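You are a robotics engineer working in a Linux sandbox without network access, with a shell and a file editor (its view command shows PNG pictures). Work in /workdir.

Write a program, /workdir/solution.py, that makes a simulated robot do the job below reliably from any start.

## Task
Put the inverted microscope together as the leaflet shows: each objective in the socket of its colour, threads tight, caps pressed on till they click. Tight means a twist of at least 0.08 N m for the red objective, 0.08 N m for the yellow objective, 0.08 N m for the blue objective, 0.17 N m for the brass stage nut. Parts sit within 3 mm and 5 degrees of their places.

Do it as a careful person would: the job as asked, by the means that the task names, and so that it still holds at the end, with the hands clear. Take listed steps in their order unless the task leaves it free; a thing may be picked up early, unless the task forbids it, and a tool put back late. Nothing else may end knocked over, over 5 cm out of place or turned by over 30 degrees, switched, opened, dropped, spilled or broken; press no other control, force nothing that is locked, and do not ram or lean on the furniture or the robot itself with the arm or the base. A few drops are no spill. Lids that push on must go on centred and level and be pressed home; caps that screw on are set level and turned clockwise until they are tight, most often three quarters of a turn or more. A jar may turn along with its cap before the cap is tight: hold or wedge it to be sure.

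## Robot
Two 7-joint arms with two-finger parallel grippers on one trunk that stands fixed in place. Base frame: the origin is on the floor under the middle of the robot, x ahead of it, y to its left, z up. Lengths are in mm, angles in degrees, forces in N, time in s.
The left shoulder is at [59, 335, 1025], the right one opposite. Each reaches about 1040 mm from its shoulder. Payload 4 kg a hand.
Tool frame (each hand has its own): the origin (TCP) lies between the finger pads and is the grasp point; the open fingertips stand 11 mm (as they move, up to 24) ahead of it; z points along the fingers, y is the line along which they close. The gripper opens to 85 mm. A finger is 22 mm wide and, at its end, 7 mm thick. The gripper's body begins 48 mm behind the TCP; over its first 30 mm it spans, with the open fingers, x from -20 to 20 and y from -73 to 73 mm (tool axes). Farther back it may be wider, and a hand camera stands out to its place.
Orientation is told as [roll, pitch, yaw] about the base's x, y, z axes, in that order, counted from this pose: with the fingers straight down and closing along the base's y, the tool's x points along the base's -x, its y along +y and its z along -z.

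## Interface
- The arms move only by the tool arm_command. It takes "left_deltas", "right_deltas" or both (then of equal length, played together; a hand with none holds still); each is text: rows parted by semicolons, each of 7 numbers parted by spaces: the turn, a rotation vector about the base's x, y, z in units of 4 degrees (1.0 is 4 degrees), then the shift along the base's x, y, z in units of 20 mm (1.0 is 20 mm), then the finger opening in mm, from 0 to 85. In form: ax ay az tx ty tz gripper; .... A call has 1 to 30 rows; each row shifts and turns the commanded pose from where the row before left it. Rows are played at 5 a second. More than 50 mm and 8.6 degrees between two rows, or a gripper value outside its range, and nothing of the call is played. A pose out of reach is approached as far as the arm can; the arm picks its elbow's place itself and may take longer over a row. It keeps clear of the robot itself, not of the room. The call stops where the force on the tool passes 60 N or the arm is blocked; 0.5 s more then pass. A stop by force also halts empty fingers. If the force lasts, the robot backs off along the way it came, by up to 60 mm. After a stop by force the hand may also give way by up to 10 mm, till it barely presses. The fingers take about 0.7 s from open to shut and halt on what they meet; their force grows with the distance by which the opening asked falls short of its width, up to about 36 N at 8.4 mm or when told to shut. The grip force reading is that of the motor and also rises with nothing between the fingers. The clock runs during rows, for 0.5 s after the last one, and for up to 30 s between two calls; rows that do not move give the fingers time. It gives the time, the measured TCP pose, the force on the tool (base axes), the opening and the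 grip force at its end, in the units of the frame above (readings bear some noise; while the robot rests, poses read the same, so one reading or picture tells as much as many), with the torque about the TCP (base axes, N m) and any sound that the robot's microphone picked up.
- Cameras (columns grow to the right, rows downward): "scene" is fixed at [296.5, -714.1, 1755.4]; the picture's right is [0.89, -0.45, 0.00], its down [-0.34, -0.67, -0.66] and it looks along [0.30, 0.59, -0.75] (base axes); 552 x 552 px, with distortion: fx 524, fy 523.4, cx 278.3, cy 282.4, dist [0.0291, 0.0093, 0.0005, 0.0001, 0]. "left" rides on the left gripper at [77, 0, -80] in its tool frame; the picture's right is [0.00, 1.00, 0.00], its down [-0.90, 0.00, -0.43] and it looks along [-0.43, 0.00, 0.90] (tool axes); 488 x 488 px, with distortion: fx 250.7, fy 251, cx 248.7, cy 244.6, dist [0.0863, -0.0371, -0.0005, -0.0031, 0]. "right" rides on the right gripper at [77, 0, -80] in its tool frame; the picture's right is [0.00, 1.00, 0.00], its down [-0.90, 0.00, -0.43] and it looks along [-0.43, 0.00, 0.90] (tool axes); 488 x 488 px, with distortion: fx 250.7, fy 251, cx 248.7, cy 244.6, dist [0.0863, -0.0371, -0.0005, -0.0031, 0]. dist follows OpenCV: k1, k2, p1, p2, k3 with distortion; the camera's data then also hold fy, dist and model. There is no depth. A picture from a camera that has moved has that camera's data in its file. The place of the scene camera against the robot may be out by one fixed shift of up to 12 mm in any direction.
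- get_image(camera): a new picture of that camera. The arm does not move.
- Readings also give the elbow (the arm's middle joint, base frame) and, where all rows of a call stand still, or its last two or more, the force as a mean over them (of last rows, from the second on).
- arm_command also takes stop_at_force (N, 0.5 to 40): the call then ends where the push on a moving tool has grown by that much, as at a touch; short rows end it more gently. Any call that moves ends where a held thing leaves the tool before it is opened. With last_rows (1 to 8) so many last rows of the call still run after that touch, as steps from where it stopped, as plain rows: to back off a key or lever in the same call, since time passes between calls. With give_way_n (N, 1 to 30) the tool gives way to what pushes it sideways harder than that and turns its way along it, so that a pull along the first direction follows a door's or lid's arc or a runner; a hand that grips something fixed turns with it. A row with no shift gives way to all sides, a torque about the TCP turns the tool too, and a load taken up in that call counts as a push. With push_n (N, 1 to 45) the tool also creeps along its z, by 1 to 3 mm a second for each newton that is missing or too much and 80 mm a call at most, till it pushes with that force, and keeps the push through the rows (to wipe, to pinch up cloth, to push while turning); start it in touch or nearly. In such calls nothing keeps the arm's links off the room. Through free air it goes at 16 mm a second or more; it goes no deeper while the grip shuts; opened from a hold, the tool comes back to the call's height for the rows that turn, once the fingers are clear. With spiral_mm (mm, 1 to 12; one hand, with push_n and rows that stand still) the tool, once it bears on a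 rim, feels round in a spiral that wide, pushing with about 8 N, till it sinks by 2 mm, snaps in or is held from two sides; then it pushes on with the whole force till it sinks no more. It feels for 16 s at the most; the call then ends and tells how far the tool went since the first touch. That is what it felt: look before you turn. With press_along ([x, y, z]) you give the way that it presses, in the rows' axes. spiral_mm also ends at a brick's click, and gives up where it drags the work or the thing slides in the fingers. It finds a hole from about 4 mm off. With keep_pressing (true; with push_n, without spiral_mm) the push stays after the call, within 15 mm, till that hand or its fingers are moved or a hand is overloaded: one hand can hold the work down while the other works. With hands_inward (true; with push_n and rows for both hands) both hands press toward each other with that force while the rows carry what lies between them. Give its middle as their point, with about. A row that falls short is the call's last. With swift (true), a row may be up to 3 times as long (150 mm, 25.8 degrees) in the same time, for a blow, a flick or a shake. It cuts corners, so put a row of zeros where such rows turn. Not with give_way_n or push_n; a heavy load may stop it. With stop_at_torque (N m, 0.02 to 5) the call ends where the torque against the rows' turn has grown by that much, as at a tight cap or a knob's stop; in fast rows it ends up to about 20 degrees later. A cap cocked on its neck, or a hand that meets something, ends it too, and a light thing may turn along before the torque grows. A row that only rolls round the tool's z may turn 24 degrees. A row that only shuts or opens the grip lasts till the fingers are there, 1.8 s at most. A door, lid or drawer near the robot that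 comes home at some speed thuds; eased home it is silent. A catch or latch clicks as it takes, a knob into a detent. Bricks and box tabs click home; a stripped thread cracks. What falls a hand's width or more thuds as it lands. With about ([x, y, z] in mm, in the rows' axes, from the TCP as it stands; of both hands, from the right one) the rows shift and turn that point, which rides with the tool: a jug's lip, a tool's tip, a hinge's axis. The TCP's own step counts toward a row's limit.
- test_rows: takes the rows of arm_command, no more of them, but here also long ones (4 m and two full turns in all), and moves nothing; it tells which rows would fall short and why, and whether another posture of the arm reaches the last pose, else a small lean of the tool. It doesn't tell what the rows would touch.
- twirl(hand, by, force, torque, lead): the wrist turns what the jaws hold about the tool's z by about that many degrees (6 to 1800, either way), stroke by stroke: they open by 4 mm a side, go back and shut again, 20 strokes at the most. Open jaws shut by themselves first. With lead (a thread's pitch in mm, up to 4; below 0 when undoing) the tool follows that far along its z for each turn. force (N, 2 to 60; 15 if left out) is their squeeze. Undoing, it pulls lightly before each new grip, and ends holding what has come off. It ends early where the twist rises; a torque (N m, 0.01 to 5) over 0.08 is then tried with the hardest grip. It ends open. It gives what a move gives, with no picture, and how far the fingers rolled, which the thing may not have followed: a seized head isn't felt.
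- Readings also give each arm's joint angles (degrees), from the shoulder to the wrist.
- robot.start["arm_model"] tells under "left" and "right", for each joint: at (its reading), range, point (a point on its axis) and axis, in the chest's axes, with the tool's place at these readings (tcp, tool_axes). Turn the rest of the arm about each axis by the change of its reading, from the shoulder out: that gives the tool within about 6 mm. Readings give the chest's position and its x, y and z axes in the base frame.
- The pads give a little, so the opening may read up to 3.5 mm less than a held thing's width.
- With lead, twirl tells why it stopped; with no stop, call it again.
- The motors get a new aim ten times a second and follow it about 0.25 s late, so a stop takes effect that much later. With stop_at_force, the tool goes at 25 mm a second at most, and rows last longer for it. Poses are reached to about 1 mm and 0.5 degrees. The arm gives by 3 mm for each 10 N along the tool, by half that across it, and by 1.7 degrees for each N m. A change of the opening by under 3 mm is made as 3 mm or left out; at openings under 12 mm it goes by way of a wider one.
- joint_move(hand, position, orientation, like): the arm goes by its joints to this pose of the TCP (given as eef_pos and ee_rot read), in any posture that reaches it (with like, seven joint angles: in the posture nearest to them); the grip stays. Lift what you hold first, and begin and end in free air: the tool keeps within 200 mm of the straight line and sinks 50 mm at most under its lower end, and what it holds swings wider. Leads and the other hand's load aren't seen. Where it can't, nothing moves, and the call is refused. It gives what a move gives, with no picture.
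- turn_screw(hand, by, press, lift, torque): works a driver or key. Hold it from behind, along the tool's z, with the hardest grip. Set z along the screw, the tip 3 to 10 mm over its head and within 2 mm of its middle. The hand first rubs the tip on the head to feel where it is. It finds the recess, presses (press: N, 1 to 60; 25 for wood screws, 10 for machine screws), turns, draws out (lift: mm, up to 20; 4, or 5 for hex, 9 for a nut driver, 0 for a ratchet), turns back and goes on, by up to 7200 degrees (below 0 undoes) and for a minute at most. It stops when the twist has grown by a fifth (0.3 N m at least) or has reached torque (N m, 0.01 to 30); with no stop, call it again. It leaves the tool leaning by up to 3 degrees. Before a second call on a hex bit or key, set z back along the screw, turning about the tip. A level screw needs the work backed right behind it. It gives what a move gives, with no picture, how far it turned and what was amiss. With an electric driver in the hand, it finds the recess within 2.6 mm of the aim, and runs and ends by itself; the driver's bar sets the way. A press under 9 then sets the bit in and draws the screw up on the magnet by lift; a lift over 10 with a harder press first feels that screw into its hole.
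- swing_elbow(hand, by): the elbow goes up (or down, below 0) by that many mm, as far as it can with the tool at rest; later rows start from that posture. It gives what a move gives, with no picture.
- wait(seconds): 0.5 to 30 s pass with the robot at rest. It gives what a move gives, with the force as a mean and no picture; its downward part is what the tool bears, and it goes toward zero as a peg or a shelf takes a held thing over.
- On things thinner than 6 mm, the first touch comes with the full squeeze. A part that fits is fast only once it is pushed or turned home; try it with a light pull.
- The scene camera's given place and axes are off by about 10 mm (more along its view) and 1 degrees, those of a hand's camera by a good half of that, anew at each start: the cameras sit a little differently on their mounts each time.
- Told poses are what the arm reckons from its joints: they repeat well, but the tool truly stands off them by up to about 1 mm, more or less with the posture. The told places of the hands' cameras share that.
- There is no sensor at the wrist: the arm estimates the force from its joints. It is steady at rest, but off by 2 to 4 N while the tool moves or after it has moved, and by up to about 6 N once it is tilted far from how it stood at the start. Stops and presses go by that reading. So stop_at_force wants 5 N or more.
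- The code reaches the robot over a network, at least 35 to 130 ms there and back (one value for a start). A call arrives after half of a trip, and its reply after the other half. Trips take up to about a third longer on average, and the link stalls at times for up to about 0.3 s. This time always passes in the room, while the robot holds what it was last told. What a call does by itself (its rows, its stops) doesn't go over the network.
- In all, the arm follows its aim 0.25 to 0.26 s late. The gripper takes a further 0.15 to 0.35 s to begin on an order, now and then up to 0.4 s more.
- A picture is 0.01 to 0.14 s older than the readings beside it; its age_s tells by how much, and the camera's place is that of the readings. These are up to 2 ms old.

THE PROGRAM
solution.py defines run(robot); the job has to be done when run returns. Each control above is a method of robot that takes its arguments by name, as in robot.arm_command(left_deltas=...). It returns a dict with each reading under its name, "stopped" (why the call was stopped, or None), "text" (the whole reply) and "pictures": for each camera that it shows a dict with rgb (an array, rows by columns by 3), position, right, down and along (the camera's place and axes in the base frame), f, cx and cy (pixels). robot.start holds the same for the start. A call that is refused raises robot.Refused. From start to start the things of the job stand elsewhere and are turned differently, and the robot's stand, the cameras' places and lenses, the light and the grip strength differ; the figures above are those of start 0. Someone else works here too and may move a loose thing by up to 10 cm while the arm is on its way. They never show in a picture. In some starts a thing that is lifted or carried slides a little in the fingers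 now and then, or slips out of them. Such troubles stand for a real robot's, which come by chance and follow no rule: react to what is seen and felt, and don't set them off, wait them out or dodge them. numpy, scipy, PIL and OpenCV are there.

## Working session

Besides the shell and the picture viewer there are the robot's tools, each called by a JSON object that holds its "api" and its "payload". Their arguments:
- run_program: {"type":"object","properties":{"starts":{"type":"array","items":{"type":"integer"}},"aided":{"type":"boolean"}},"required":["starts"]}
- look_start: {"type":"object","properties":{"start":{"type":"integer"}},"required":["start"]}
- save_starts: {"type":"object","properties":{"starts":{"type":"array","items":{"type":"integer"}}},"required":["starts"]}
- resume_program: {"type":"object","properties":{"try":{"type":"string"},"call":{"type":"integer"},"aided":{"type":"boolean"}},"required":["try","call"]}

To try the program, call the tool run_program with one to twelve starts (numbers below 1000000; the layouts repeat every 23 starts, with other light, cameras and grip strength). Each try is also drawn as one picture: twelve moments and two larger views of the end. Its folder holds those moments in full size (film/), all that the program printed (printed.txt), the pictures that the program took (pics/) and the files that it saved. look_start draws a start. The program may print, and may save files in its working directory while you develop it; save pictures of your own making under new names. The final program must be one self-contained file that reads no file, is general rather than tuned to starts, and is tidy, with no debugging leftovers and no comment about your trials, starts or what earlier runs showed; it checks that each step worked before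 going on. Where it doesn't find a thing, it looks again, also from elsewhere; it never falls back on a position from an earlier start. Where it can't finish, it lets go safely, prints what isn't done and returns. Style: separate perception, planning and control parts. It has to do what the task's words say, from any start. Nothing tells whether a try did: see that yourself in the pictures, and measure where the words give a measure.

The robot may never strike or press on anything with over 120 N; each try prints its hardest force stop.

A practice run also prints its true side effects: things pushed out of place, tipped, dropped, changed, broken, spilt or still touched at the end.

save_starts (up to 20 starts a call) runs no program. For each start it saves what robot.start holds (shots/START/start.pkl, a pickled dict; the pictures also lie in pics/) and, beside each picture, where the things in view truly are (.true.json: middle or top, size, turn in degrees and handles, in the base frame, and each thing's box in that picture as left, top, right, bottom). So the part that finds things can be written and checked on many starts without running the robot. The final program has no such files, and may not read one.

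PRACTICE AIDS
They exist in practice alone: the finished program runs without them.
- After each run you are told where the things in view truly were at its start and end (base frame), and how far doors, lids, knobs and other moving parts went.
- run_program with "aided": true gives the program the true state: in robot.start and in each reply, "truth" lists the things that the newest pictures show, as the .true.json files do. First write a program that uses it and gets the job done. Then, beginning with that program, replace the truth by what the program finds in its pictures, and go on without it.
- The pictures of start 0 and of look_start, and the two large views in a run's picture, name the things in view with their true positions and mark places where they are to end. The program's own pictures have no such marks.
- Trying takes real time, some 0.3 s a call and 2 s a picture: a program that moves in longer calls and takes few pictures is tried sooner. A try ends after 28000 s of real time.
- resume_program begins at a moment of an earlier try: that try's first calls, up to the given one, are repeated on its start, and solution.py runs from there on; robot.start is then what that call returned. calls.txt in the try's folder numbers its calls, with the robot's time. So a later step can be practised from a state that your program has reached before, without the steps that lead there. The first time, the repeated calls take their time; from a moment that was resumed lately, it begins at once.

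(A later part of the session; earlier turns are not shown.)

```bash
cd /workdir && cat src/2_perception.py
```

```text
# ======================================================================================
# Perception
# ======================================================================================

FLAT = (9, 9, 0.01, 0.01, 0.01, 9)        # how loosely a fit holds a thing that stands on a known level
SEEN = 0.55                               # share of its outline that a thing has to show
GLIMPSED = 0.33                           # and one that is expected at just that place
LIKELY = 0.38                             # the merit that a fallen part's pose has to reach
SURE = 0.58                               # and the one at which the search for it ends


class View:
    """One picture. `mount` corrects the camera's told pose and is shared by all its pictures."""

    def __init__(self, picture, mount, tool=None, opening=OPEN):
        self.mount, self.tool = mount, tool
        self.told = shift(picture["position"])
        axes = np.stack([picture["right"], picture["down"], picture["along"]], 1)
        self.told[:3, :3] = Rotation.from_matrix(axes).as_matrix()
        self.focal = np.array([picture["f"], picture.get("fy", picture["f"])])
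        self.centre = np.array([picture["cx"], picture["cy"]])
        self.distortion = picture.get("dist", np.zeros(5))
        self.rgb = picture["rgb"]
        self.free = np.zeros(self.rgb.shape[:2], np.uint8)
        self.free[4:-4, 4:-4] = 1
        if tool is not None:
            self.free[self.covered([PALM.at(tool), *(solid.at(tool) for solid, _ in finger_solids(opening))])] = 0

    @property
    def pose(self):
        return self.told @ twist(self.mount)

    def project(self, points):
        """Pixels of points; those far outside the field of view land far outside the picture."""
        local = apply(inv(self.pose), points)
        x, y = (local[:, :2] / np.maximum(local[:, 2:], 1e-3)).T
        k1, k2, p1, p2, k3 = self.distortion
        r2 = x * x + y * y
        gain = 1 + r2 * (k1 + r2 * (k2 + r2 * k3))
        bent = np.stack([x * gain + 2 * p1 * x * y + p2 * (r2 + 2 * x * x),
                         y * gain + 2 * p2 * x * y + p1 * (r2 + 2 * y * y)], 1)
        return np.where(r2[:, None] < 2.6, bent * self.focal + self.centre, -9999)

    def cells(self, points):
        """The rows and columns of points, drawn in to the picture's border."""
        return tuple(np.clip(np.round(self.project(points)[:, ::-1]), 0, np.array(self.free.shape) - 1).astype(int).T)

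    def shows(self, points):
        return self.free[self.cells(points)] > 0

    def covered(self, solids):
        """The pixels that solids take up, with a narrow margin."""
        mask = np.zeros_like(self.free)
        for solid in solids:
            corners = self.project(solid.surface(solid.half.max() / 3))
            corners = corners[np.abs(corners).max(1) < 2000]
            if len(corners):
                cv2.fillConvexPoly(mask, cv2.convexHull(corners.astype(np.int32)), 1)
        return cv2.dilate(mask, np.ones((5, 5), np.uint8)) > 0

    @lru_cache(maxsize=12)
    def channels(self):
        r, g, b = cv2.split(cv2.GaussianBlur(self.rgb.astype(np.float32), (0, 0), 0.7))
        light = 255 * ((r + g + b + 15) / 780) ** 0.75
        return {LIGHT: light, SHADE: light, RED: np.maximum(r - g - 2 * np.maximum(g - b, 0), 0),
                YELLOW: np.maximum(np.minimum(r, g) - b, 0), GREEN: np.maximum(g - np.maximum(r, b), 0),
                BLUE: np.maximum(b - r, -10)}

    def sample(self, channel, pixels):
        return np.sign(channel) * cv2.remap(self.channels()[abs(channel)], pixels.astype(np.float32), None,
                                            cv2.INTER_CUBIC, borderMode=cv2.BORDER_REPLICATE)


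def wall_outline(wall, channel, eye):
    """The two lines along which a cylinder is seen to end."""
    local = apply(inv(wall.pose), eye)
    radius, half = wall.half[1:]
    spread = np.degrees(np.arccos(min(1, radius / max(norm(local[:2]), 1e-6))))
    outs = [apply(turn((bearing(local) + s * spread) * Z), X) for s in (1, -1)]
    lines = join(*(line(o * radius - half * Z, o * radius + half * Z, o, channel, count=6) for o in outs))
    return lines.at(wall.pose)[:len(lines) if angle(local, Z) > 25 else 0]


def visible_edges(kind, pose, view, screens=()):
    """The edges of a thing that a picture can show, given solids that may be in the way."""
    eye = view.pose[:3, 3]
    edges = join(kind.edges.at(pose), *(wall_outline(w.at(pose), channel, eye) for w, channel in kind.walls))
    sight = unit(edges.point - eye)
    away = (sight * edges.out).sum(1)
    shown = view.shows(edges.point) & np.choose(edges.side + 1, [away < -0.2, True, away > 0.02])
    middle = apply(pose, kind.middle)
    ray = middle + np.outer(np.arange(0, 201, 25), unit(eye - middle))
    screens = [solid for solid in screens if solid.distance(ray).min() < kind.radius + kind.height]
    screens += [solid.at(pose) for solid in kind.solids if kind.opaque]
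    if screens:
        steps = np.r_[2:30:3, 30:200:8]
        probes = (edges.point[:, None] - sight[:, None] * steps[:, None]).reshape(-1, 3)
        for solid in screens:
            shown &= solid.distance(probes).reshape(len(edges), -1).min(1) > -0.3
    return edges[shown]


def match_edges(edges, view, span):
    """Search across each edge. Gives the pixels found, the search directions and the contrasts."""
    pixels = view.project(edges.point)
    across = unit((view.project(edges.point + 0.1 * edges.along) - pixels)[:, ::-1] * [1, -1])
    across *= np.sign(((view.project(edges.point + 0.1 * edges.out) - pixels) * across).sum(1))[:, None]
    steps = np.arange(-span - 1, span + 1.01, 0.5)
    profile = np.zeros((len(edges), len(steps)))
    for channel in np.unique(edges.channel):
        own = edges.channel == channel
        profile[own] = view.sample(channel, pixels[own, None] + across[own, None] * steps[:, None])
    fall = profile[:, :-2] - profile[:, 2:]
    fall[edges.channel == SHADE] = np.abs(fall[edges.channel == SHADE])
    before, here, after, steps = fall[:, :-2], fall[:, 1:-1], fall[:, 2:], steps[2:-2]
    peaks = np.where((here >= before) & (here > after), np.maximum(here, 0), 0)
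    best = np.arange(len(edges)), (peaks * np.exp(-0.5 * (steps / span) ** 2)).argmax(1)
    fine = 0.25 * (before - after)[best] / np.minimum((before - 2 * here + after)[best], -1e-6)
    return pixels + across * (steps[best[1]] + np.clip(fine, -0.5, 0.5))[:, None], across, peaks[best]


def fit(kind, pose, views, slack, spans=(5, 3, 2, 2), screens=(), frame=None, mount_slack=()):
    """Move a pose until the model's edges lie on those of the pictures.

    `slack` tells how far each of its six freedoms may go, in the axes of `frame` (its own if left
    out). With `mount_slack`, the mount that the views share is fitted along with it.
    """
    frame = pose if frame is None else frame
    stiffness = 1 / np.array([*slack, *mount_slack]) ** 2
    first_mount = views[0].mount.copy()

    def adopt(values):
        if mount_slack:
            views[0].mount[:] = first_mount + values[6:]
        return about(frame, twist(values[:6])) @ pose

    def misses(values, matches):
        moved = adopt(values)
        return np.concatenate([((view.project(apply(moved, points)) - found) * across).sum(1)
                               for view, points, found, across, _ in matches])

    state = np.zeros(len(stiffness))
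    for span in spans:
        now, matches = adopt(state), []
        for view in views:
            edges = visible_edges(kind, now, view, screens)
            matches.append((view, apply(inv(now), edges.point), *match_edges(edges, view, span)))
        trust = np.clip((np.concatenate([m[-1] for m in matches]) - 2) / 8, 0, 1)
        miss = misses(state, matches)
        slope = np.stack([misses(state + 0.01 * e, matches) - miss for e in np.eye(len(state))], 1) / 0.01
        step = np.zeros(len(state))
        for scale in np.geomspace(span, max(0.7, span / 4), 8):
            weight = trust / (1 + ((miss + slope @ step) / scale) ** 2) ** 2
            step = -np.linalg.solve(slope.T @ (slope * weight[:, None]) + np.diag(stiffness),
                                    slope.T @ (weight * miss) + stiffness * state)
        state += step
    return adopt(state)


def evidence(kind, pose, views, screens, span):
    """From 0 to 1, how clearly each edge shows that the pictures can show; and the channels of these edges."""
    shares, channels = [], []
    for view in views:
        edges = visible_edges(kind, pose, view, screens)
        pixels = np.clip(np.round(1.6 * view.focal[0] / norm(view.pose[:3, 3] - pose[:3, 3])) / 2, 1, span)
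        shares.append(np.clip((match_edges(edges, view, pixels)[2] - 1.5) / 5, 0, 1))
        channels.append(abs(edges.channel))
    return np.concatenate(shares), np.concatenate(channels)


def support(kind, pose, views, screens=(), span=2):
    """The share of a thing's outline that the pictures bear out; NaN if they cannot show it."""
    shares, channels = evidence(kind, pose, views, screens, span)
    if len(shares) < 12:
        return np.nan
    by_channel = [shares[channels == c].mean() for c in np.unique(channels) if (channels == c).sum() > 8]
    return (shares.mean() + min([shares.mean(), *by_channel])) / 2


class Chart:
    """The contrast of several pictures, laid out on level planes over a patch of the bench."""

    def __init__(self, views, frame, half, cell=1.5):
        self.views, self.frame, self.cell = views, frame, cell
        self.grid = np.stack(np.meshgrid(*(np.arange(-h, h, cell) for h in half)), -1)
        self.shape = self.grid.shape[:2]
        self.planes = {}

    def points(self, z):
        return apply(self.frame, np.c_[self.grid.reshape(-1, 2), np.full(np.prod(self.shape), z)])

    def plane(self, z, channel, side):
        """How a channel falls along x and y at a height, as far as edges on that side could cause it."""
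        if (z, channel, side) not in self.planes:
            points, total, count = self.points(z), np.zeros((*self.shape, 2)), np.zeros(self.shape)
            for view in self.views:
                shown = view.shows(points).reshape(self.shape)
                level = view.sample(channel, view.project(points).reshape(*self.shape, 2))
                fall = -np.stack(np.gradient(cv2.GaussianBlur(level, (0, 0), 0.7))[::-1], -1)
                sight = self.grid - apply(inv(self.frame), view.pose[:3, 3])[:2]
                counted = shown & (side * (sight * fall).sum(2) >= 0)
                total += fall * (counted / (norm(fall, axis=2) + 6))[..., None]
                count += shown
            self.planes[z, channel, side] = (total / (count[..., None] + 0.3)).astype(np.float32)
        return self.planes[z, channel, side]

    def votes(self, edges):
        """For each cell, how well the edges would match if their origin stood over it."""
        cells = np.round(edges.point[:, :2] / self.cell).astype(int)
        half = np.abs(cells).max()
        keys = np.c_[np.round(edges.point[:, 2]), edges.channel, edges.side].astype(int)
        votes = np.zeros(self.shape, np.float32)
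        for key in np.unique(keys, axis=0):
            own = (keys == key).all(1)
            for axis in (0, 1) if own.sum() >= 12 else ():
                kernel = np.zeros((2 * half + 1,) * 2, np.float32)
                np.add.at(kernel, (cells[own, 1] + half, cells[own, 0] + half), edges.out[own, axis])
                votes += cv2.filter2D(self.plane(*key)[..., axis], -1, kernel, borderType=cv2.BORDER_CONSTANT)
        return votes

    def find(self, kind, screens=(), count=6):
        """Likely poses of a part that stands as it is kept, as (support, pose), best first.

        `screens` are the solids of other things: it is neither inside nor seen through them.
        """
        headings = np.arange(0, 360 / kind.symmetry, 4) if kind.symmetry else [0]
        stances = [shift(0, 0, kind.level) @ turn(heading * Z) @ turn(-kind.sag * Y) for heading in headings]
        votes = np.array([self.votes(kind.edges.at(stance)) for stance in stances])
        best, middles, found = votes.max(0), self.points(kind.level + kind.height / 2), []
        for solid in screens:
            best[solid.distance(middles).reshape(self.shape) < 6] = -np.inf
        for _ in range(count):
            row, column = np.unravel_index(best.argmax(), self.shape)
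            best[norm(self.grid - self.grid[row, column], axis=2) < 15] = -np.inf
            pose = self.frame @ shift(*self.grid[row, column], 0) @ stances[votes[:, row, column].argmax()]
            pose = fit(kind, pose, self.views, FLAT, (4, 2, 2))
            found.append((np.nan_to_num(support(kind, pose, self.views, screens)), pose))
        return sorted(found, key=lambda f: -f[0])


@lru_cache(maxsize=None)
def all_round(kind):
    """A part with the outlines of all its solids, as it may show them after a fall."""
    edges = list(kind.marks)
    for solid in kind.solids:
        x, y, z = solid.half
        if solid.round:
            own = [circle(x, end, SHADE) for end in (z, -z)]
        else:
            own = [rectangle(0, x, y, end, SHADE) for end in (z, -z)]
            own += [line((i, j, -z), (i, j, z), unit(np.array([i, j, 0])), SHADE) for i in (x, -x) for j in (y, -y)]
        edges.append(join(*own).at(solid.pose))
    return replace(kind, edges=join(*edges), walls=[(solid, SHADE) for solid in kind.solids if solid.round],
                   opaque=True)


def unspun(kind, pose):
    """A round part's pose turned about its own axis until its y axis is level."""
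    return pose if kind.symmetry else pose @ turn(bearing(pose[2]) * Z)


def settled(kind, pose):
    """A pose tipped onto the side that the part all but rests on; None if it must be propped up."""
    pose = unspun(kind, pose)
    sole = min(kind.soles, key=lambda sole: angle(sole, -pose[2, :3]))
    if angle(sole, -pose[2, :3]) > 7:
        return None
    middle = apply(pose, kind.middle)
    above = min((middle[2] - norm(sole) - BENCH - level for level in (0, kind.level * (tilt(pose) < 9))), key=abs)
    return shift(0, 0, -above * (abs(above) < 2.2)) @ about(shift(middle), tip_onto(pose[:3, :3] @ sole, -Z)) @ pose


class Search:
    """Looks for a part in any pose, by laying its painted skin over the blotches of several pictures."""

    def __init__(self, kind, views, known):
        self.kind, self.views, self.known = kind, views, known
        self.random = np.random.default_rng(0)
        self.paints, self.paint_of = np.unique(kind.skin[2], return_inverse=True)
        self.girth = np.median(np.ptp(kind.hull, axis=0))
        self.likeness = [np.stack([self.looks_like(view, paint) for paint in self.paints]) for view in views]

    def scale(self, view):
        """Pixels for each mm on the bench."""
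        return view.focal[0] / (view.pose[2, 3] - BENCH)

    def looks_like(self, view, paint):
        """From 1 to -1, whether each pixel has a paint; neither where it is hidden or a known thing explains it."""
        if paint == SHADE:
            return 0.5 * view.free
        light = view.channels()[LIGHT]
        hues = {hue: np.clip(7.5 * view.channels()[hue] / light - 2.4, -1, 1) for hue in (RED, YELLOW, GREEN, BLUE)}
        if paint in hues:
            likeness = hues[paint]
        else:
            patch = np.ones((int(1.6 * self.girth * self.scale(view)),) * 2, np.uint8)
            ground = cv2.morphologyEx(cv2.GaussianBlur(light, (0, 0), 3), cv2.MORPH_OPEN, patch)
            ground = np.maximum(ground, np.quantile(light[view.free > 0], 0.35))
            likeness = np.clip(10 * np.log(light / ground) - 3, -1, 1) * int(paint)
            likeness = np.minimum(likeness, -np.max([*hues.values()], 0))
        explained = view.covered([solid for solid in self.known if solid.paint == paint])
        return np.minimum(likeness, ~explained) * view.free

    def seeds(self, points, near, count):
        """Those of some points, rather near a given one, at which the pictures agree on the part's main paint."""
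        main, total, shown = np.bincount(self.paint_of, np.clip(self.kind.skin[2] % SHADE, 0.1, 2) ** 2).argmax(), -1, 1
        thickness = max(np.median(solid.half) for solid in self.kind.solids)
        for view, likeness in zip(self.views, self.likeness):
            cells = view.cells(points)
            total = total + cv2.GaussianBlur(likeness[main], (0, 0), thickness * self.scale(view) / 2)[cells] * view.free[cells]
            shown = shown + view.free[cells]
        total = total / shown - norm((points - near)[:, :2], axis=1) / 700
        for _ in range(count):
            seed = points[total.argmax()]
            total[norm(points[:, :2] - seed[:2], axis=1) < self.girth] = -np.inf
            yield seed

    def overlap(self, middles, turns):
        """For each of many poses, how well the skin that faces the cameras lies on its paints."""
        points, normals = ((vectors @ turns.as_matrix().transpose(0, 2, 1)).reshape(-1, 3)
                           for vectors in (self.kind.skin[0] - self.kind.middle, self.kind.skin[1]))
        points += np.repeat(middles, len(self.paint_of), axis=0)
        paints, agreed, weights = np.tile(self.paint_of, len(middles)), 0, 0.05
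        for view, likeness in zip(self.views, self.likeness):
            if view.shows(middles).any():
                cells = view.cells(points)
                facing = np.clip((unit(view.pose[:3, 3] - points) * normals).sum(1) + 0.1, 0, 0.5)
                agreed = agreed + facing * likeness[(paints, *cells)]
                weights = weights + facing * (0.3 + 0.7 * view.free[cells])
        agreed, weights, heights = (np.broadcast_to(a, len(points)).reshape(len(middles), -1)
                                    for a in (agreed, weights, points[:, 2]))
        return agreed.sum(1) / weights.sum(1) - np.maximum(BENCH - 2 - heights.min(1), 0) / 30

    def climb(self, middles, turns, count, freedoms):
        """The poses that overlap best of many, each then bettered by ever smaller random steps."""
        kept = np.argsort(-self.overlap(middles, turns))[:count]
        for step in np.geomspace(0.2, 0.02, 10):
            kept = np.repeat(kept, 16)
            steps = self.random.normal(0, step, (len(kept), 6)) * np.outer(np.arange(len(kept)) % 16 > 0, freedoms)
            middles = middles[kept] + steps[:, :3] * self.girth / 3
            turns = Rotation.from_rotvec(steps[:, 3:]) * turns[kept]
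            kept = np.arange(count) * 16 + self.overlap(middles, turns).reshape(count, 16).argmax(1)
        return [shift(middles[i]) @ turn(turns[i].as_rotvec(degrees=True)) @ shift(-self.kind.middle) for i in kept]

    def guesses(self, seed):
        """Likely poses near a seed: turned any way, on each of the part's soles, and so on the bench itself."""
        middles = seed + self.random.normal(0, self.random.uniform(0, self.girth / 3, (1500, 1)), (1500, 3))
        yield from self.climb(middles, Rotation.random(len(middles), self.random), 8, np.ones(6))
        for sole in self.kind.soles:
            turns = (Rotation.from_rotvec(self.random.uniform(0, 2 * np.pi, (400, 1)) * Z)
                     * Rotation.from_matrix(self.kind.resting(sole)[:3, :3]))
            yield from self.climb(middles[:400], turns, 1, np.ones(6))
            yield from self.climb(middles[:400] * (X + Y) + (BENCH + norm(sole)) * Z, turns, 3, (1, 1, 0, 0, 0, 1))

    def merit(self, pose):
        """How well paints, outlines and marks bear out a pose, less something if it floats or is inside a thing."""
        kind, model, hull = self.kind, all_round(self.kind), apply(pose, self.kind.hull)
        overlap = self.overlap(apply(pose, [kind.middle]), Rotation.from_matrix([pose[:3, :3]]))[0]
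        outline = evidence(model, pose, self.views, self.known, 1.5)[0]
        marks = sum((evidence(replace(model, edges=mark, walls=()), pose, self.views, self.known, 1.5)[0] - 0.5).sum()
                    / len(mark) for mark in kind.marks) / len(self.views) / max(len(kind.marks), 1)
        height = hull[:, 2].min() - BENCH
        amiss = (max(-height - 1, 0) + max(gap(hull, 0, self.known, height) - 4, 0)
                 - gap(apply(pose, [kind.middle]), -4, self.known, 0))
        return 0.35 * overlap + 0.65 * outline.sum() / (len(outline) + 20) + 0.25 * marks - min(amiss / 30, 0.3)

    def refined(self, pose):
        """A guess fitted to the outlines, freely and as it would rest, as (merit, pose) pairs."""
        model, middle = all_round(self.kind), shift(self.kind.middle)
        free = fit(model, pose, self.views, (3, 3, 3, 9, 9, 9), (6, 4, 2, 2), frame=pose @ middle)
        for guess in (pose, free):
            guess = settled(self.kind, guess)
            if guess is not None:
                guess = fit(model, guess, self.views, FLAT, (4, 2, 2), frame=shift((guess @ middle)[:3, 3]))
                yield self.merit(guess), guess
        yield self.merit(free) - 0.05, free

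    def best(self, seed, *hunches):
        """The likeliest of the poses near a seed and some given ones, as (merit, pose)."""
        rated = [pair for pose in (*hunches, *self.guesses(seed)) for pair in self.refined(pose)]
        pose = max(rated, key=lambda pair: pair[0])[1]
        rated += self.refined(pose @ about(shift(self.kind.middle), turn(180 * Y)))
        merit, pose = max(rated, key=lambda pair: pair[0])
        return merit, unspun(self.kind, pose)


def spot_base(view, middle, half):
    """The pose of the microscope's base as one picture has it, or None. The turret's rings give it away."""
    chart = Chart([view], shift(*middle, BENCH), half, 2.5)
    headings = np.arange(-90, 90, 6)
    rings = BASE.edges[BASE.edges.channel > LIGHT]
    votes = np.array([np.min([chart.votes(rings[rings.channel == colour].at(turn(heading * Z)))
                              for colour in OBJECTIVES], 0) for heading in headings])
    heading, row, column = np.unravel_index(votes.argmax(), votes.shape)
    pose = chart.frame @ shift(*chart.grid[row, column], 0) @ turn(headings[heading] * Z)
    turret = pose @ shift(0, 0, 76)
    pose = fit(replace(BASE, edges=rings), pose, [view], (9, 9, 3, 0.1, 0.1, 9), (4, 3, 2), frame=turret)
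    pose = fit(BASE, pose, [view], (9, 9, 3, 0.5, 0.5, 9), (5, 3, 2, 2), frame=turret)
    return pose if support(BASE, pose, [view]) > SEEN else None


def fit_mount(views, sightings):
    """Set the mount of a hand's camera so that its sightings of the base agree. Gives the base's pose."""
    marks, mount = BASE.edges.point[::8], views[0].mount
    seen = [view.project(apply(pose, marks)) for view, pose in zip(views, sightings)]

    def misses(values):
        mount[:] = values[:6]
        points = apply(shift(*values[6:8], BENCH) @ turn(values[8] * Z), marks)
        return np.concatenate([np.clip(view.project(points) - pixels, -99, 99).ravel()
                               for view, pixels in zip(views, seen)] + [mount / 5])

    start = np.r_[mount, sightings[0][:2, 3], bearing(sightings[0][:, 0])]
    values = least_squares(misses, start, loss="soft_l1").x
    mount[:] = values[:6]
    pose = shift(*values[6:8], BENCH) @ turn(values[8] * Z)
    return fit(BASE, pose, views, (9, 9, 0.1, 0.01, 0.01, 9), (3, 2, 2), mount_slack=(9, 9, 9, 2, 2, 2))


def squeezed(kind, grip, grasp):
    """A part as it looks between the pads: before any background, and oval if it is soft."""
    across = grasp[:3, 1]
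    squeeze = np.eye(4)
    squeeze[:3, :3] -= np.outer(across, across) * grip.give / grip.width
    edges = kind.edges.at(squeeze)
    return replace(kind, edges=replace(edges, channel=np.where(abs(edges.channel) == LIGHT, SHADE, edges.channel)))


def along_pads(motion):
    """What remains of a motion in the tool's frame when the pads keep a part centred and square."""
    offset, rotation = difference(np.eye(4), motion)
    return shift(offset * [1, 0, 1]) @ turn(rotation * Y)


def track_in_hand(kind, held, before, after):
    """A part's pose in the hand in a later picture, given its pose there in an earlier one.

    A slide is believed only where it explains the picture clearly better than no slide does.
    """
    slack, pads = (0.5, 1, 1.5, 0.3, 3, 0.3), shift(0, 0, 10)

    def refit(view, start):
        return inv(view.tool) @ fit(kind, view.tool @ start, [view], slack, (3, 2, 2), frame=view.tool @ pads)

    def share(pose):
        return np.nan_to_num(support(kind, after.tool @ pose, [after], span=1))

    then = refit(before, held)
    now = max((refit(after, shift(x, 0, z) @ then) for x in (0, -2, 2) for z in (0, -2, 2, 4, 7)),
              key=lambda pose: share(pose) - 0.04 * norm((pose - then)[:3, 3] * [2, 1, 1]))
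    slide = along_pads(now @ inv(then))
    note("in hand", share(then), share(now), *difference(held, slide @ held))
    return slide @ held if share(now) > max(SEEN, share(then) + 0.25) else held
```

```bash
cd /workdir && cat src/3_planning.py src/4_control.py
```

```text
# ======================================================================================
# Planning
# ======================================================================================

REACH = 720            # how far a wrist is sent from its shoulder
TUCK = 290             # and how near, seen from above
SPARE = 20             # how far a wrist keeps from its limits where there is a choice
SPIN_STEP = 10         # between the grasps that are tried around a round part
LEANS = range(5, 75, 5)
DRAW = 45              # how far the fingers draw back to be clear of what they held
HOVER = 8              # the gap between a part and its partner before it is lowered


def wrap(degrees):
    return (degrees + 180) % 360 - 180


def pointing(heading, lean):
    """Tool axes: fingers down, camera toward the heading, fingertips leaned the same way."""
    return turn(heading * Z) @ turn(-lean * Y) @ turn(180 * X)


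def wrist(tool):
    return tool[:3, 3] - HAND * tool[:3, 2]


def elbow(side, tool):
    reach = wrist(tool) - SHOULDERS[side]
    along = (UPPER_ARM ** 2 - FOREARM ** 2 + reach @ reach) / (2 * norm(reach))
    up = unit(Z - unit(reach) * unit(reach)[2])
    return SHOULDERS[side] + unit(reach) * along + up * np.sqrt(max(UPPER_ARM ** 2 - along ** 2, 0))


def wrist_angles(side, tool):
    """How far the wrist is bent, how far downward, and how far the hand is rolled from its easiest way round."""
    forearm = wrist(tool) - elbow(side, tool)
    below = np.cross(np.cross(Z, wrist(tool) - SHOULDERS[side]), forearm)
    return (angle(forearm, tool[:3, 2]), 90 - angle(below, tool[:3, 2]),
            angle(np.cross(tool[:3, 2], forearm), tool[:3, 1]))


def reachable(side, tool, spare=0):
    """Whether an arm takes this pose with its elbow up and its wrist within its limits, with degrees to spare."""
    reach = wrist(tool) - SHOULDERS[side]
    if norm(reach) > REACH + 1 or norm(reach[:2]) < TUCK - 1:
        return False
    bend, dip, roll = wrist_angles(side, tool)
    return dip > spare - 5 and (bend < 25 or (bend < 112 and roll < 160 - spare))


def within_reach(side, tool):
    """The pose shifted level, toward the shoulder or away from it, until the wrist can be there."""
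    reach = wrist(tool) - SHOULDERS[side]
    out = np.clip(norm(reach[:2]), TUCK, np.sqrt(max(REACH ** 2 - reach[2] ** 2, 1)))
    return shift(*(unit(reach[:2]) * out - reach[:2]), 0) @ tool


def clearance(side, tool, opening, solids, load=np.zeros((0, 3))):
    """The room around the forearm, the hand and its load (points in the tool's frame)."""
    points, berths = hand_points(round(opening))
    forearm = np.linspace(wrist(tool), elbow(side, tool), 8)
    return gap(np.vstack([apply(tool, np.vstack([points, load])), forearm]),
               np.r_[berths, np.zeros(len(load)), np.full(8, 65)], solids)


def sweep(side, a, b):
    """Poses from a to b. The hand turns the way that keeps its camera off the shoulder's side."""
    tilts, headings = [], []
    for tool in (a, b):
        tilt, outward = tip_onto(-Z, tool[:3, 2]), bearing(wrist(tool) - SHOULDERS[side])
        tilts.append(difference(np.eye(4), tilt)[1])
        headings.append(outward + wrap(bearing((inv(tilt) @ tool)[:3, 0]) - outward))
    turning = np.hypot(headings[1] - headings[0], norm(tilts[1] - tilts[0]))
    count = int(max(norm(b[:3, 3] - a[:3, 3]) / 30, turning / 7)) + 1
    steps = zip(*(np.linspace(*ends, count + 1)[1:] for ends in ((a[:3, 3], b[:3, 3]), tilts, headings)))
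    return [shift(position) @ turn(tilt) @ pointing(heading, 0) for position, tilt, heading in steps]


def route(side, start, goal, opening, solids, load):
    """Poses that lead up, across and down at the lowest clear height; None if there is no way."""
    wanted = min(15, *(clearance(side, end, opening, solids, load) - 2 for end in (start, goal)))
    low, high = sorted([start[2, 3], goal[2, 3]])
    for level, retreat in [(low, 0), *itertools.product(np.arange(high, high + 300, 35), (0, 90, 180))]:
        corners = [start, goal]
        if level > low:
            back = [-retreat * unit((end[:3, 3] - SHOULDERS[side]) * [1, 1, 0]) for end in corners]
            corners[1:1] = [within_reach(side, shift(b + (level - end[2, 3]) * Z) @ end)
                            for b, end in zip(back, corners)]
        poses = [pose if reachable(side, pose) else within_reach(side, pose)
                 for a, b in zip(corners, corners[1:]) for pose in sweep(side, a, b)][:-1]
        if all(clearance(side, pose, opening, solids, load) >= wanted for pose in poses):
            return poses + [goal]
    return None


def viewpoint(side, target, distance, solids, heading=0, lean=25):
    """A tool pose whose camera faces a point from about that far, leaned as far as reach demands."""
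    outward = bearing(target - SHOULDERS[side])
    for stretch, more in itertools.product((1, 0.8, 1.3), range(0, 50, 5)):
        axes = pointing(outward, lean + more) @ turn(-heading * Z)
        tool = shift(target - apply(axes @ CAMERA, np.array([0, -0.15, 1]) * distance * stretch)) @ axes
        tool = tool if norm((wrist(tool) - SHOULDERS[side])[:2]) > TUCK else within_reach(side, tool)
        if reachable(side, tool, SPARE) and clearance(side, tool, OPEN, solids) > 20:
            return tool
    return None


def grasp(grip, heading, lean):
    """The tool's pose in a part's frame. The pads' lowest corners come down to the grip's low end."""
    slope, rise = max(np.tan(np.radians(lean)), 1e-6), (grip.high - grip.low) / 2
    inset = (min(rise / slope, 2 * PAD * np.hypot(1, slope) - rise * slope) - rise * slope) / 2
    return (shift(grip.x, 0, grip.low) @ turn(heading * Z) @ shift(-inset, 0, 0)
            @ pointing(0, lean) @ shift(PAD, 0, -fingertip(grip.width)))


def raised(tool, part_pose, height):
    """A tool pose shifted along a part's axis."""
    return shift(height * part_pose[:3, 2]) @ tool


def lifted(tool, part):
    """A tool pose shifted as far as a part has to rise before it is carried."""
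    return shift(part.kind.lift * part.up) @ tool


def standoff(side, tool, part):
    """Where the hand waits and looks: clear of a part and drawn back along the fingers."""
    return within_reach(side, lifted(tool, part) @ shift(0, 0, -35))


@dataclass
class Hold:
    """A way to have a part in the hand."""
    side: str
    grip: Grip
    grasp: np.ndarray        # the tool's pose in the part's frame
    cost: float
    stroke: float = 0        # how far the hand can turn the part clockwise from here


def on_top(kind, hold):
    """The tool's pose in a part's frame with the axes of a hold, and the fingertips' edge on the top's middle."""
    axes = shift(-hold.grasp[:3, 3]) @ hold.grasp
    return shift(0, 0, kind.height) @ axes @ shift(PAD, 0, -fingertip(kind.rim))


def grasps(kind, grip, lean):
    """The grasps on a part, keyed by heading and by the spin that leaves the part looking the same."""
    spins = range(0, 360, 360 // kind.symmetry if kind.symmetry else SPIN_STEP)
    skin = np.vstack([hand_points(round(opening))[0] for opening in (grip.wide, grip.loose)])
    return {(heading, spin): turn(spin * Z) @ grasp(grip, heading, lean) for heading in grip.headings
            if gap(apply(grasp(grip, heading, lean), skin), 0, kind.solids) > 1 for spin in spins}


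def holds(side, pose, grip, options, lift, opening, solids):
    """Those grasps on a part at a pose that the arm reaches, also when shifted by `lift`, with room to spare."""
    found = {}
    for key, option in options.items():
        tool = pose @ option
        if reachable(side, tool) and reachable(side, shift(lift) @ tool):
            room = min(clearance(side, shift(lift * share) @ tool, opening, solids) for share in (0, 0.5))
            sideways = abs(wrap(bearing(tool[:3, 0]) - bearing(pose[:3, 3] - SHOULDERS[side])))
            stiff = max(15 - wrist_angles(side, tool)[1], 0)
            if room > 1:
                found[key] = Hold(side, grip, option, 60 / min(room, 15) + sideways / 25 + stiff)
    return found


def with_strokes(found):
    """Rate holds by how far they can turn on through the neighbouring ones."""
    for (heading, spin), hold in found.items():
        while hold.stroke < 120 and (heading, (spin - hold.stroke - SPIN_STEP) % 360) in found:
            hold.stroke += SPIN_STEP
    return {key: replace(hold, cost=hold.cost + 1500 / hold.stroke)
            for key, hold in found.items() if hold.stroke >= 30}


def plan_transfer(part, solids):
    """The cheapest pair of matching holds, at the part's pose and at its place; or None."""
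    kind, engaged, least, best = part.kind, part.engaged, np.inf, None
    for (rank, grip), lean, side in itertools.product(enumerate(kind.grips), LEANS, SHOULDERS):
        effort = 20 * rank + abs(lean - 8)
        if lean > grip.lean or effort + 8 > least:
            continue
        options = grasps(kind, grip, lean)
        places = holds(side, part.place, grip, options, (kind.entry + HOVER) * part.place[:3, 2], grip.loose, solids)
        if kind.fastening == "screw":
            places = with_strokes(places)
        picks = holds(side, part.pose, grip, options, kind.lift * part.up, grip.wide, solids) if places else {}
        for (a, pick), (b, place) in itertools.product(picks.items(), places.items()):
            swing = angle((part.pose @ pick.grasp)[:3, 1], (part.place @ place.grasp)[:3, 1])
            cost = effort + pick.cost + place.cost + swing / 30
            if (a == b if engaged else a[0] == b[0]) and cost < least:
                least, best = cost, (pick, place)
    return best


def pad_places(kind, width, frame):
    """Where in a frame the tool may stand so that both pads bear on a part, and how weak each such grasp is."""
    steps = np.arange(-39, 40, 1.5)
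    cells = np.stack(np.meshgrid(steps, 0, steps, indexing="ij"), -1).reshape(-1, 3)

    def inside(y):
        return np.min([solid.distance(apply(frame, cells + y * Y)) for solid in kind.solids], 0) < 0

    def under_pad(weights, size):
        return cv2.boxFilter(1.0 * weights.reshape(len(steps), -1), -1, size, normalize=False,
                             borderType=cv2.BORDER_CONSTANT).ravel()

    bear = inside(width / 2 - 0.6) & inside(0.6 - width / 2)
    area, lever = under_pad(bear, (17, 11)), under_pad(bear * norm(apply(frame, cells) - kind.middle, axis=1), (17, 11))
    firm = (area > 9.5) & (under_pad(inside(width / 2 + 1) | inside(-width / 2 - 1), (23, 17)) < 0.5)
    return cells[firm] + (14.5 - fingertip(width)) * Z, (400 + 20 * lever[firm] / area[firm]) / area[firm]


@lru_cache(maxsize=1)
def jaw_frames(kind):
    """All tool axes whose jaws close across a solid of a part, as (width, frame, places in it, their weakness)."""
    found = []
    for solid in kind.solids:
        lines = [(tip_onto(Y, s * axis + 1e-6), 2 * half) for axis, half in zip(np.eye(3), solid.half) for s in (1, -1)]
        if solid.round:
            lines = [(turn(spin * Z), 2 * solid.half[0]) for spin in range(0, 360, 30)]
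        for (axes, width), pitch in itertools.product(lines, range(0, 360, 6)):
            frame = solid.pose @ axes @ turn(pitch * Y)
            if width < 65:
                found.append((width, frame, *pad_places(kind, width, frame)))
    return [entry for entry in found if len(entry[2])]


def headroom(kind, width, frame, places, sole):
    """How far the hand, at each of some places in a frame, is off the ground while a part rests on a sole."""
    points, berths = hand_points(round(width))
    return (norm(sole) - (apply(frame, places) - kind.middle) @ unit(sole)
            - (points @ (unit(sole) @ frame[:3, :3]) + berths).max())


def pinches(kind, pose, soles):
    """Grasps on a part as it lies, each with a sole that it can be set down on; the firmest first."""
    down, found = -pose[2, :3], []
    ground = down * ((kind.hull - kind.middle) @ down).max()
    for width, frame, places, costs in jaw_frames(kind):
        room = headroom(kind, width, frame, places, ground)
        for sole in soles if room.max() > 2 else ():
            free = headroom(kind, width, frame, places, sole) > 2
            slant = max(angle(frame[:3, 2], way) / 10 + 12 * abs(frame[:3, 1] @ unit(way)) for way in (ground, sole))
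            for best in {np.where(free & (room > margin), costs, np.inf).argmin() for margin in (2, 8)}:
                if free[best] and room[best] > 2:
                    found.append((costs[best] + slant, replace(kind.grips[0], width=width), frame @ shift(places[best]), sole))
    return sorted(found, key=lambda pinch: pinch[0])


def can_grasp(hold, part, solids):
    """Whether a hand can slide into a hold along its fingers, and lift the part from there."""
    tool = part.pose @ hold.grasp
    way = [tool @ shift(0, 0, -back) for back in (0, DRAW / 2, DRAW)]
    return (all(reachable(hold.side, pose, SPARE) for pose in (*way, lifted(tool, part)))
            and all(clearance(hold.side, pose, hold.grip.wide, part.solids + solids) > 2 for pose in way)
            and clearance(hold.side, lifted(tool, part), hold.grip.width, solids) > 2)


def shifts(part, soles, spots, solids):
    """Ways to take a part as it lies and set it down on one of some soles, as (hold, goal); the best first."""
    kind, known = part.kind, set()
    for (cost, grip, option, sole), side in itertools.product(pinches(kind, part.pose, soles), SHOULDERS):
        hold, rest = Hold(side, grip, option, cost), kind.resting(sole)
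        if not can_grasp(hold, part, solids):
            continue
        heading = bearing((rest @ option)[:3, 1]) + 90
        goals = [shift(spot) @ turn((bearing(spot - SHOULDERS[side]) + aside - heading) * Z) @ rest
                 for spot in spots for aside in (60, -60, 90, -90, 30, -30, 120, -120, 0)]
        for goal in [part.home, *goals] if kind.stand and tilt(rest) < 1 else goals:
            key = (*np.round(goal[:3, 3] / 60), *np.round(goal[:3, 2] * 1.4), *np.round(unit(sole) * kind.symmetry))
            if key not in known and can_grasp(hold, replace(part, pose=goal), solids) and (
                    goal is part.home or gap(apply(goal, kind.hull), 0, solids) > 5):
                known.add(key)
                yield hold, goal


def plan_righting(part, spots, solids):
    """The next shift that brings a part nearer to standing where it can be taken to its place; or None."""
    def last(pose):
        moves = shifts(replace(part, pose=pose), part.kind.footings, spots, solids)
        return next((move for move in itertools.islice(moves, 60)
                     if plan_transfer(replace(part, pose=move[1]), solids)), None)

    def halfway():
        moves = sorted(itertools.islice(shifts(part, part.kind.soles, spots, solids), 150),
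                       key=lambda move: round(tilt(move[1]) / 90))
        return next((move for move in moves[:30] if last(move[1])), moves[0] if moves else None)

    return last(part.pose) or halfway()


# ======================================================================================
# Control
# ======================================================================================

LEVEL_TOOL = np.diag([-1.0, 1, -1])        # the tool's axes where its angles read zero
PITCH = 1                                  # of all threads
TIGHT = 0.23                               # N m; a good margin over the tightest that is asked for
STIFFNESS = 1.25                           # N for each mm that the aim lies beyond a rigid thing
PECKS = [(0, 0)] + [point[:2] for r, count in ((1.2, 6), (2.4, 10)) for point in circle(r, 0, 0, count=count).point]


class Setback(Exception):
    """A step went wrong in a way that another attempt may mend."""


class NoWay(Setback):
    """A hand cannot get to a pose, though it has met nothing."""


class Arm:
    """One arm with its gripper and camera. `aim` follows the pose that the robot was last told."""

    def __init__(self, robot, side):
        self.robot, self.side = robot, side
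        self.reading = robot.start
        self.aim, self.opening = self.pose, OPEN
        self.mount = np.zeros(6)
        self.clicks = 0

    def read(self, name):
        return np.array(self.reading[f"{self.side}_{name}"], float)

    @property
    def pose(self):
        pose = shift(self.read("eef_pos"))
        pose[:3, :3] = Rotation.from_euler("xyz", self.read("ee_rot"), degrees=True).as_matrix() @ LEVEL_TOOL
        return pose

    @property
    def width(self):
        return float(self.read("gripper_width"))

    @property
    def twisted(self):
        """Whether the arm has left the posture that the planning counts on."""
        joints = self.read("joint angles")
        return joints[1] < -20 or abs(joints[2]) > 90 or abs(joints[4]) > 110 or joints[5] < -10

    def call(self, control, **arguments):
        try:
            self.reading = control(**arguments)
        except self.robot.Refused as refusal:
            self.aim = self.pose
            raise Setback(f"the robot refused a move: {refusal}") from refusal
        self.clicks += any(sound in str(self.reading.get("heard")) for sound in ("snap", "click"))

    def look(self):
        picture = self.robot.get_image(camera=self.side)["pictures"][self.side]
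        return View(picture, self.mount, self.pose, self.width)

    def play(self, steps, **options):
        """Go through steps, each a pose or an opening of the jaws. Tells whether the arm was stopped."""
        rows, path = [], [self.aim]
        for step in steps:
            pose, self.opening = (self.aim, step) if np.isscalar(step) else (step, self.opening)
            offset, rotation = difference(self.aim, pose)
            count = int(max(norm(offset) / 48, norm(rotation) / 8.4)) + 1
            numbers = [*(rotation / count / 4), *(offset / count / 20), self.opening]
            rows += [" ".join(f"{number:.4f}" for number in numbers)] * count
            path += between(self.aim, pose, np.linspace(0.1, 1, 10))
            self.aim = pose
        for first in range(0, len(rows), 30):
            options[f"{self.side}_deltas"] = ";".join(rows[first:first + 30])
            self.call(self.robot.arm_command, **options)
            if self.reading["stopped"] or "push_n" in options:
                marks = apply(self.pose, 50 * np.eye(3))
                on_path = min(path, key=lambda pose: norm(apply(pose, 50 * np.eye(3)) - marks))
                self.aim = on_path if "row's line" in self.reading["text"] else self.pose
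                break
        return bool(self.reading["stopped"])

    def move(self, poses):
        """Go through free air and come to rest."""
        if self.play([*poses, poses[-1]]):
            raise Setback(f"the {self.side} arm was stopped: {self.reading['stopped']}")
        offset, rotation = difference(self.aim, self.pose)
        self.aim, = between(self.aim, self.pose, [1 if norm(offset) > 1.5 or norm(rotation) > 1 else 0.25])
        if norm(offset) > 12 or norm(rotation) > 5:
            raise NoWay(f"the {self.side} arm fell short of its aim")

    def line(self, goal, step):
        """Poses on the straight way to a goal."""
        count = int(norm(goal[:3, 3] - self.aim[:3, 3]) / step) + 1
        return between(self.aim, goal, np.arange(1, count + 1) / count)

    def settle(self, goal, held):
        """Bring a frame that rides on the tool to a pose, and again until it stands well on that pose's z axis."""
        tool = goal @ inv(held)
        self.move(self.line(tool, 15))
        for _ in range(4):
            offset, rotation = difference(self.pose @ held, goal)
            if norm(np.cross(offset, goal[:3, 2])) < 0.45 and norm(rotation) < 0.5:
                break
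            self.move([raised(tool, goal, 2), tool])

    def touch(self, goal, step, force):
        """Go straight toward a pose until the tool meets that force. Tells whether it did."""
        return self.play(self.line(goal, step), stop_at_force=force)

    def jaws(self, opening):
        self.play([opening])

    def holds(self, grip):
        return grip.fits(self.width) and self.read("finger_force") > 1.2

    def regrip(self, poses, grip):
        if self.play([grip.loose, *poses, poses[-1], grip.shut]):
            raise Setback(f"the {self.side} arm was stopped: {self.reading['stopped']}")

    def feel_for_hole(self, direction, force):
        self.play([self.aim] * 2, push_n=force, spiral_mm=4, press_along=direction.tolist())

    def unwind(self, goal):
        """Go to a pose by the joints, into the posture that the planning counts on."""
        angles = Rotation.from_matrix(goal[:3, :3] @ LEVEL_TOOL).as_euler("xyz", degrees=True)
        self.call(self.robot.joint_move, hand=self.side, position=goal[:3, 3].tolist(),
                  orientation=angles.tolist(), like=[0, 5, 0, 70, 0, 80, 0])
        self.aim = self.pose


def insert(arm, goal, held, entry, travel):
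    """Lower a held part along its axis until it bears on its seat or on the start of its fastening.

    Where it lands on the rim, a short part is slid round until it drops in. A long one would only
    tilt in the fingers, so it is lifted and tried again a little to the side.
    """
    axis, short = goal[:3, 2], norm(held[:3, 3]) < 100

    def proud():
        return (arm.pose @ held - goal)[:3, 3] @ axis - travel

    for aside in PECKS[::3] if short else PECKS:
        arm.settle(goal @ shift(*aside, entry + 4), held)
        arm.touch(goal @ shift(*aside, travel - 12) @ inv(held), 2.5, 6)
        note("insert", proud(), (inv(goal) @ arm.pose @ held)[:2, 3])
        if proud() > 2 and (short or proud() < entry - 5):
            arm.feel_for_hole(-axis, 12)
            note("after spiral", proud(), (inv(goal) @ arm.pose @ held)[:2, 3])
        if proud() < -7:
            raise Setback("it met nothing where its seat should be")
        if proud() < 3:
            return
    raise Setback("it does not go in")


def screw_down(arm, frame, travel, hold):
    """Turn a held part clockwise about a frame's z axis, stroke by stroke, until it is tight.

    The torque reading is rough, so the thread counts as tight only once it has stopped several
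    strokes in a row at their start.
    """
    start, turned, refusals = arm.pose, 0, 0

    def arc(first, last):
        return [about(frame, shift(0, 0, -min((turned + a) / 360 * PITCH, travel)) @ turn(-a * Z)) @ start
                for a in np.linspace(first, last, int(abs(last - first) / 8.3) + 2)[1:]]

    while turned < 360 * (travel / PITCH + 3):
        bearing_down = shift(-2 * frame[:3, 2] * (turned == 0))
        stopped = arm.play([bearing_down @ pose for pose in arc(0, hold.stroke)], stop_at_torque=TIGHT)
        done = max(-difference(start, arm.pose)[1] @ frame[:3, 2], 0.1)
        refusals = (refusals + 1 if done < 40 else 1) if stopped else 0
        note("stroke", turned, done) if refusals > 1 else 0
        if refusals >= (3 if turned > 330 * travel / PITCH else 6):
            return
        turned += done
        arm.regrip(arc(done, 0), hold.grip)
        if not arm.holds(hold.grip):
            raise Setback("it got away from the fingers")
    raise Setback("its thread does not get tight")


def press(arm, axis, limit, depth):
    """Push against an axis, up to a force or a depth, until there is a click. Tells whether there was."""
    start, clicks = arm.pose, arm.clicks
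    for _ in range(8):
        missing = limit - arm.read("ft_force") @ axis
        if arm.clicks > clicks or missing < 3 or (start - arm.pose)[:3, 3] @ axis > depth:
            break
        arm.play(arm.line(shift(-min(missing, 10) / STIFFNESS * axis) @ arm.aim, 2.5))
    note("press", (arm.pose - start)[:3, 3] @ axis, arm.read("ft_force") @ axis, arm.clicks > clicks)
    arm.play(arm.line(arm.pose, 10))
    return arm.clicks > clicks


def press_on_top(arm, pose, tool):
    """Press a cap with the fingertips, `tool` being the hand's pose on it. Tells whether it clicked."""
    axis, home, clicks = pose[:3, 2], pose @ tool, arm.clicks
    arm.settle(pose @ shift(0, 0, 7), inv(tool))
    arm.touch(raised(home, pose, -10), 2.5, 6)
    note("top", (arm.pose - home)[:3, 3] @ axis)
    if arm.clicks == clicks and (arm.pose - home)[:3, 3] @ axis > -3.5:
        press(arm, axis, 54, 8)
    arm.play(arm.line(raised(home, pose, 8), 8))
    return arm.clicks > clicks
```

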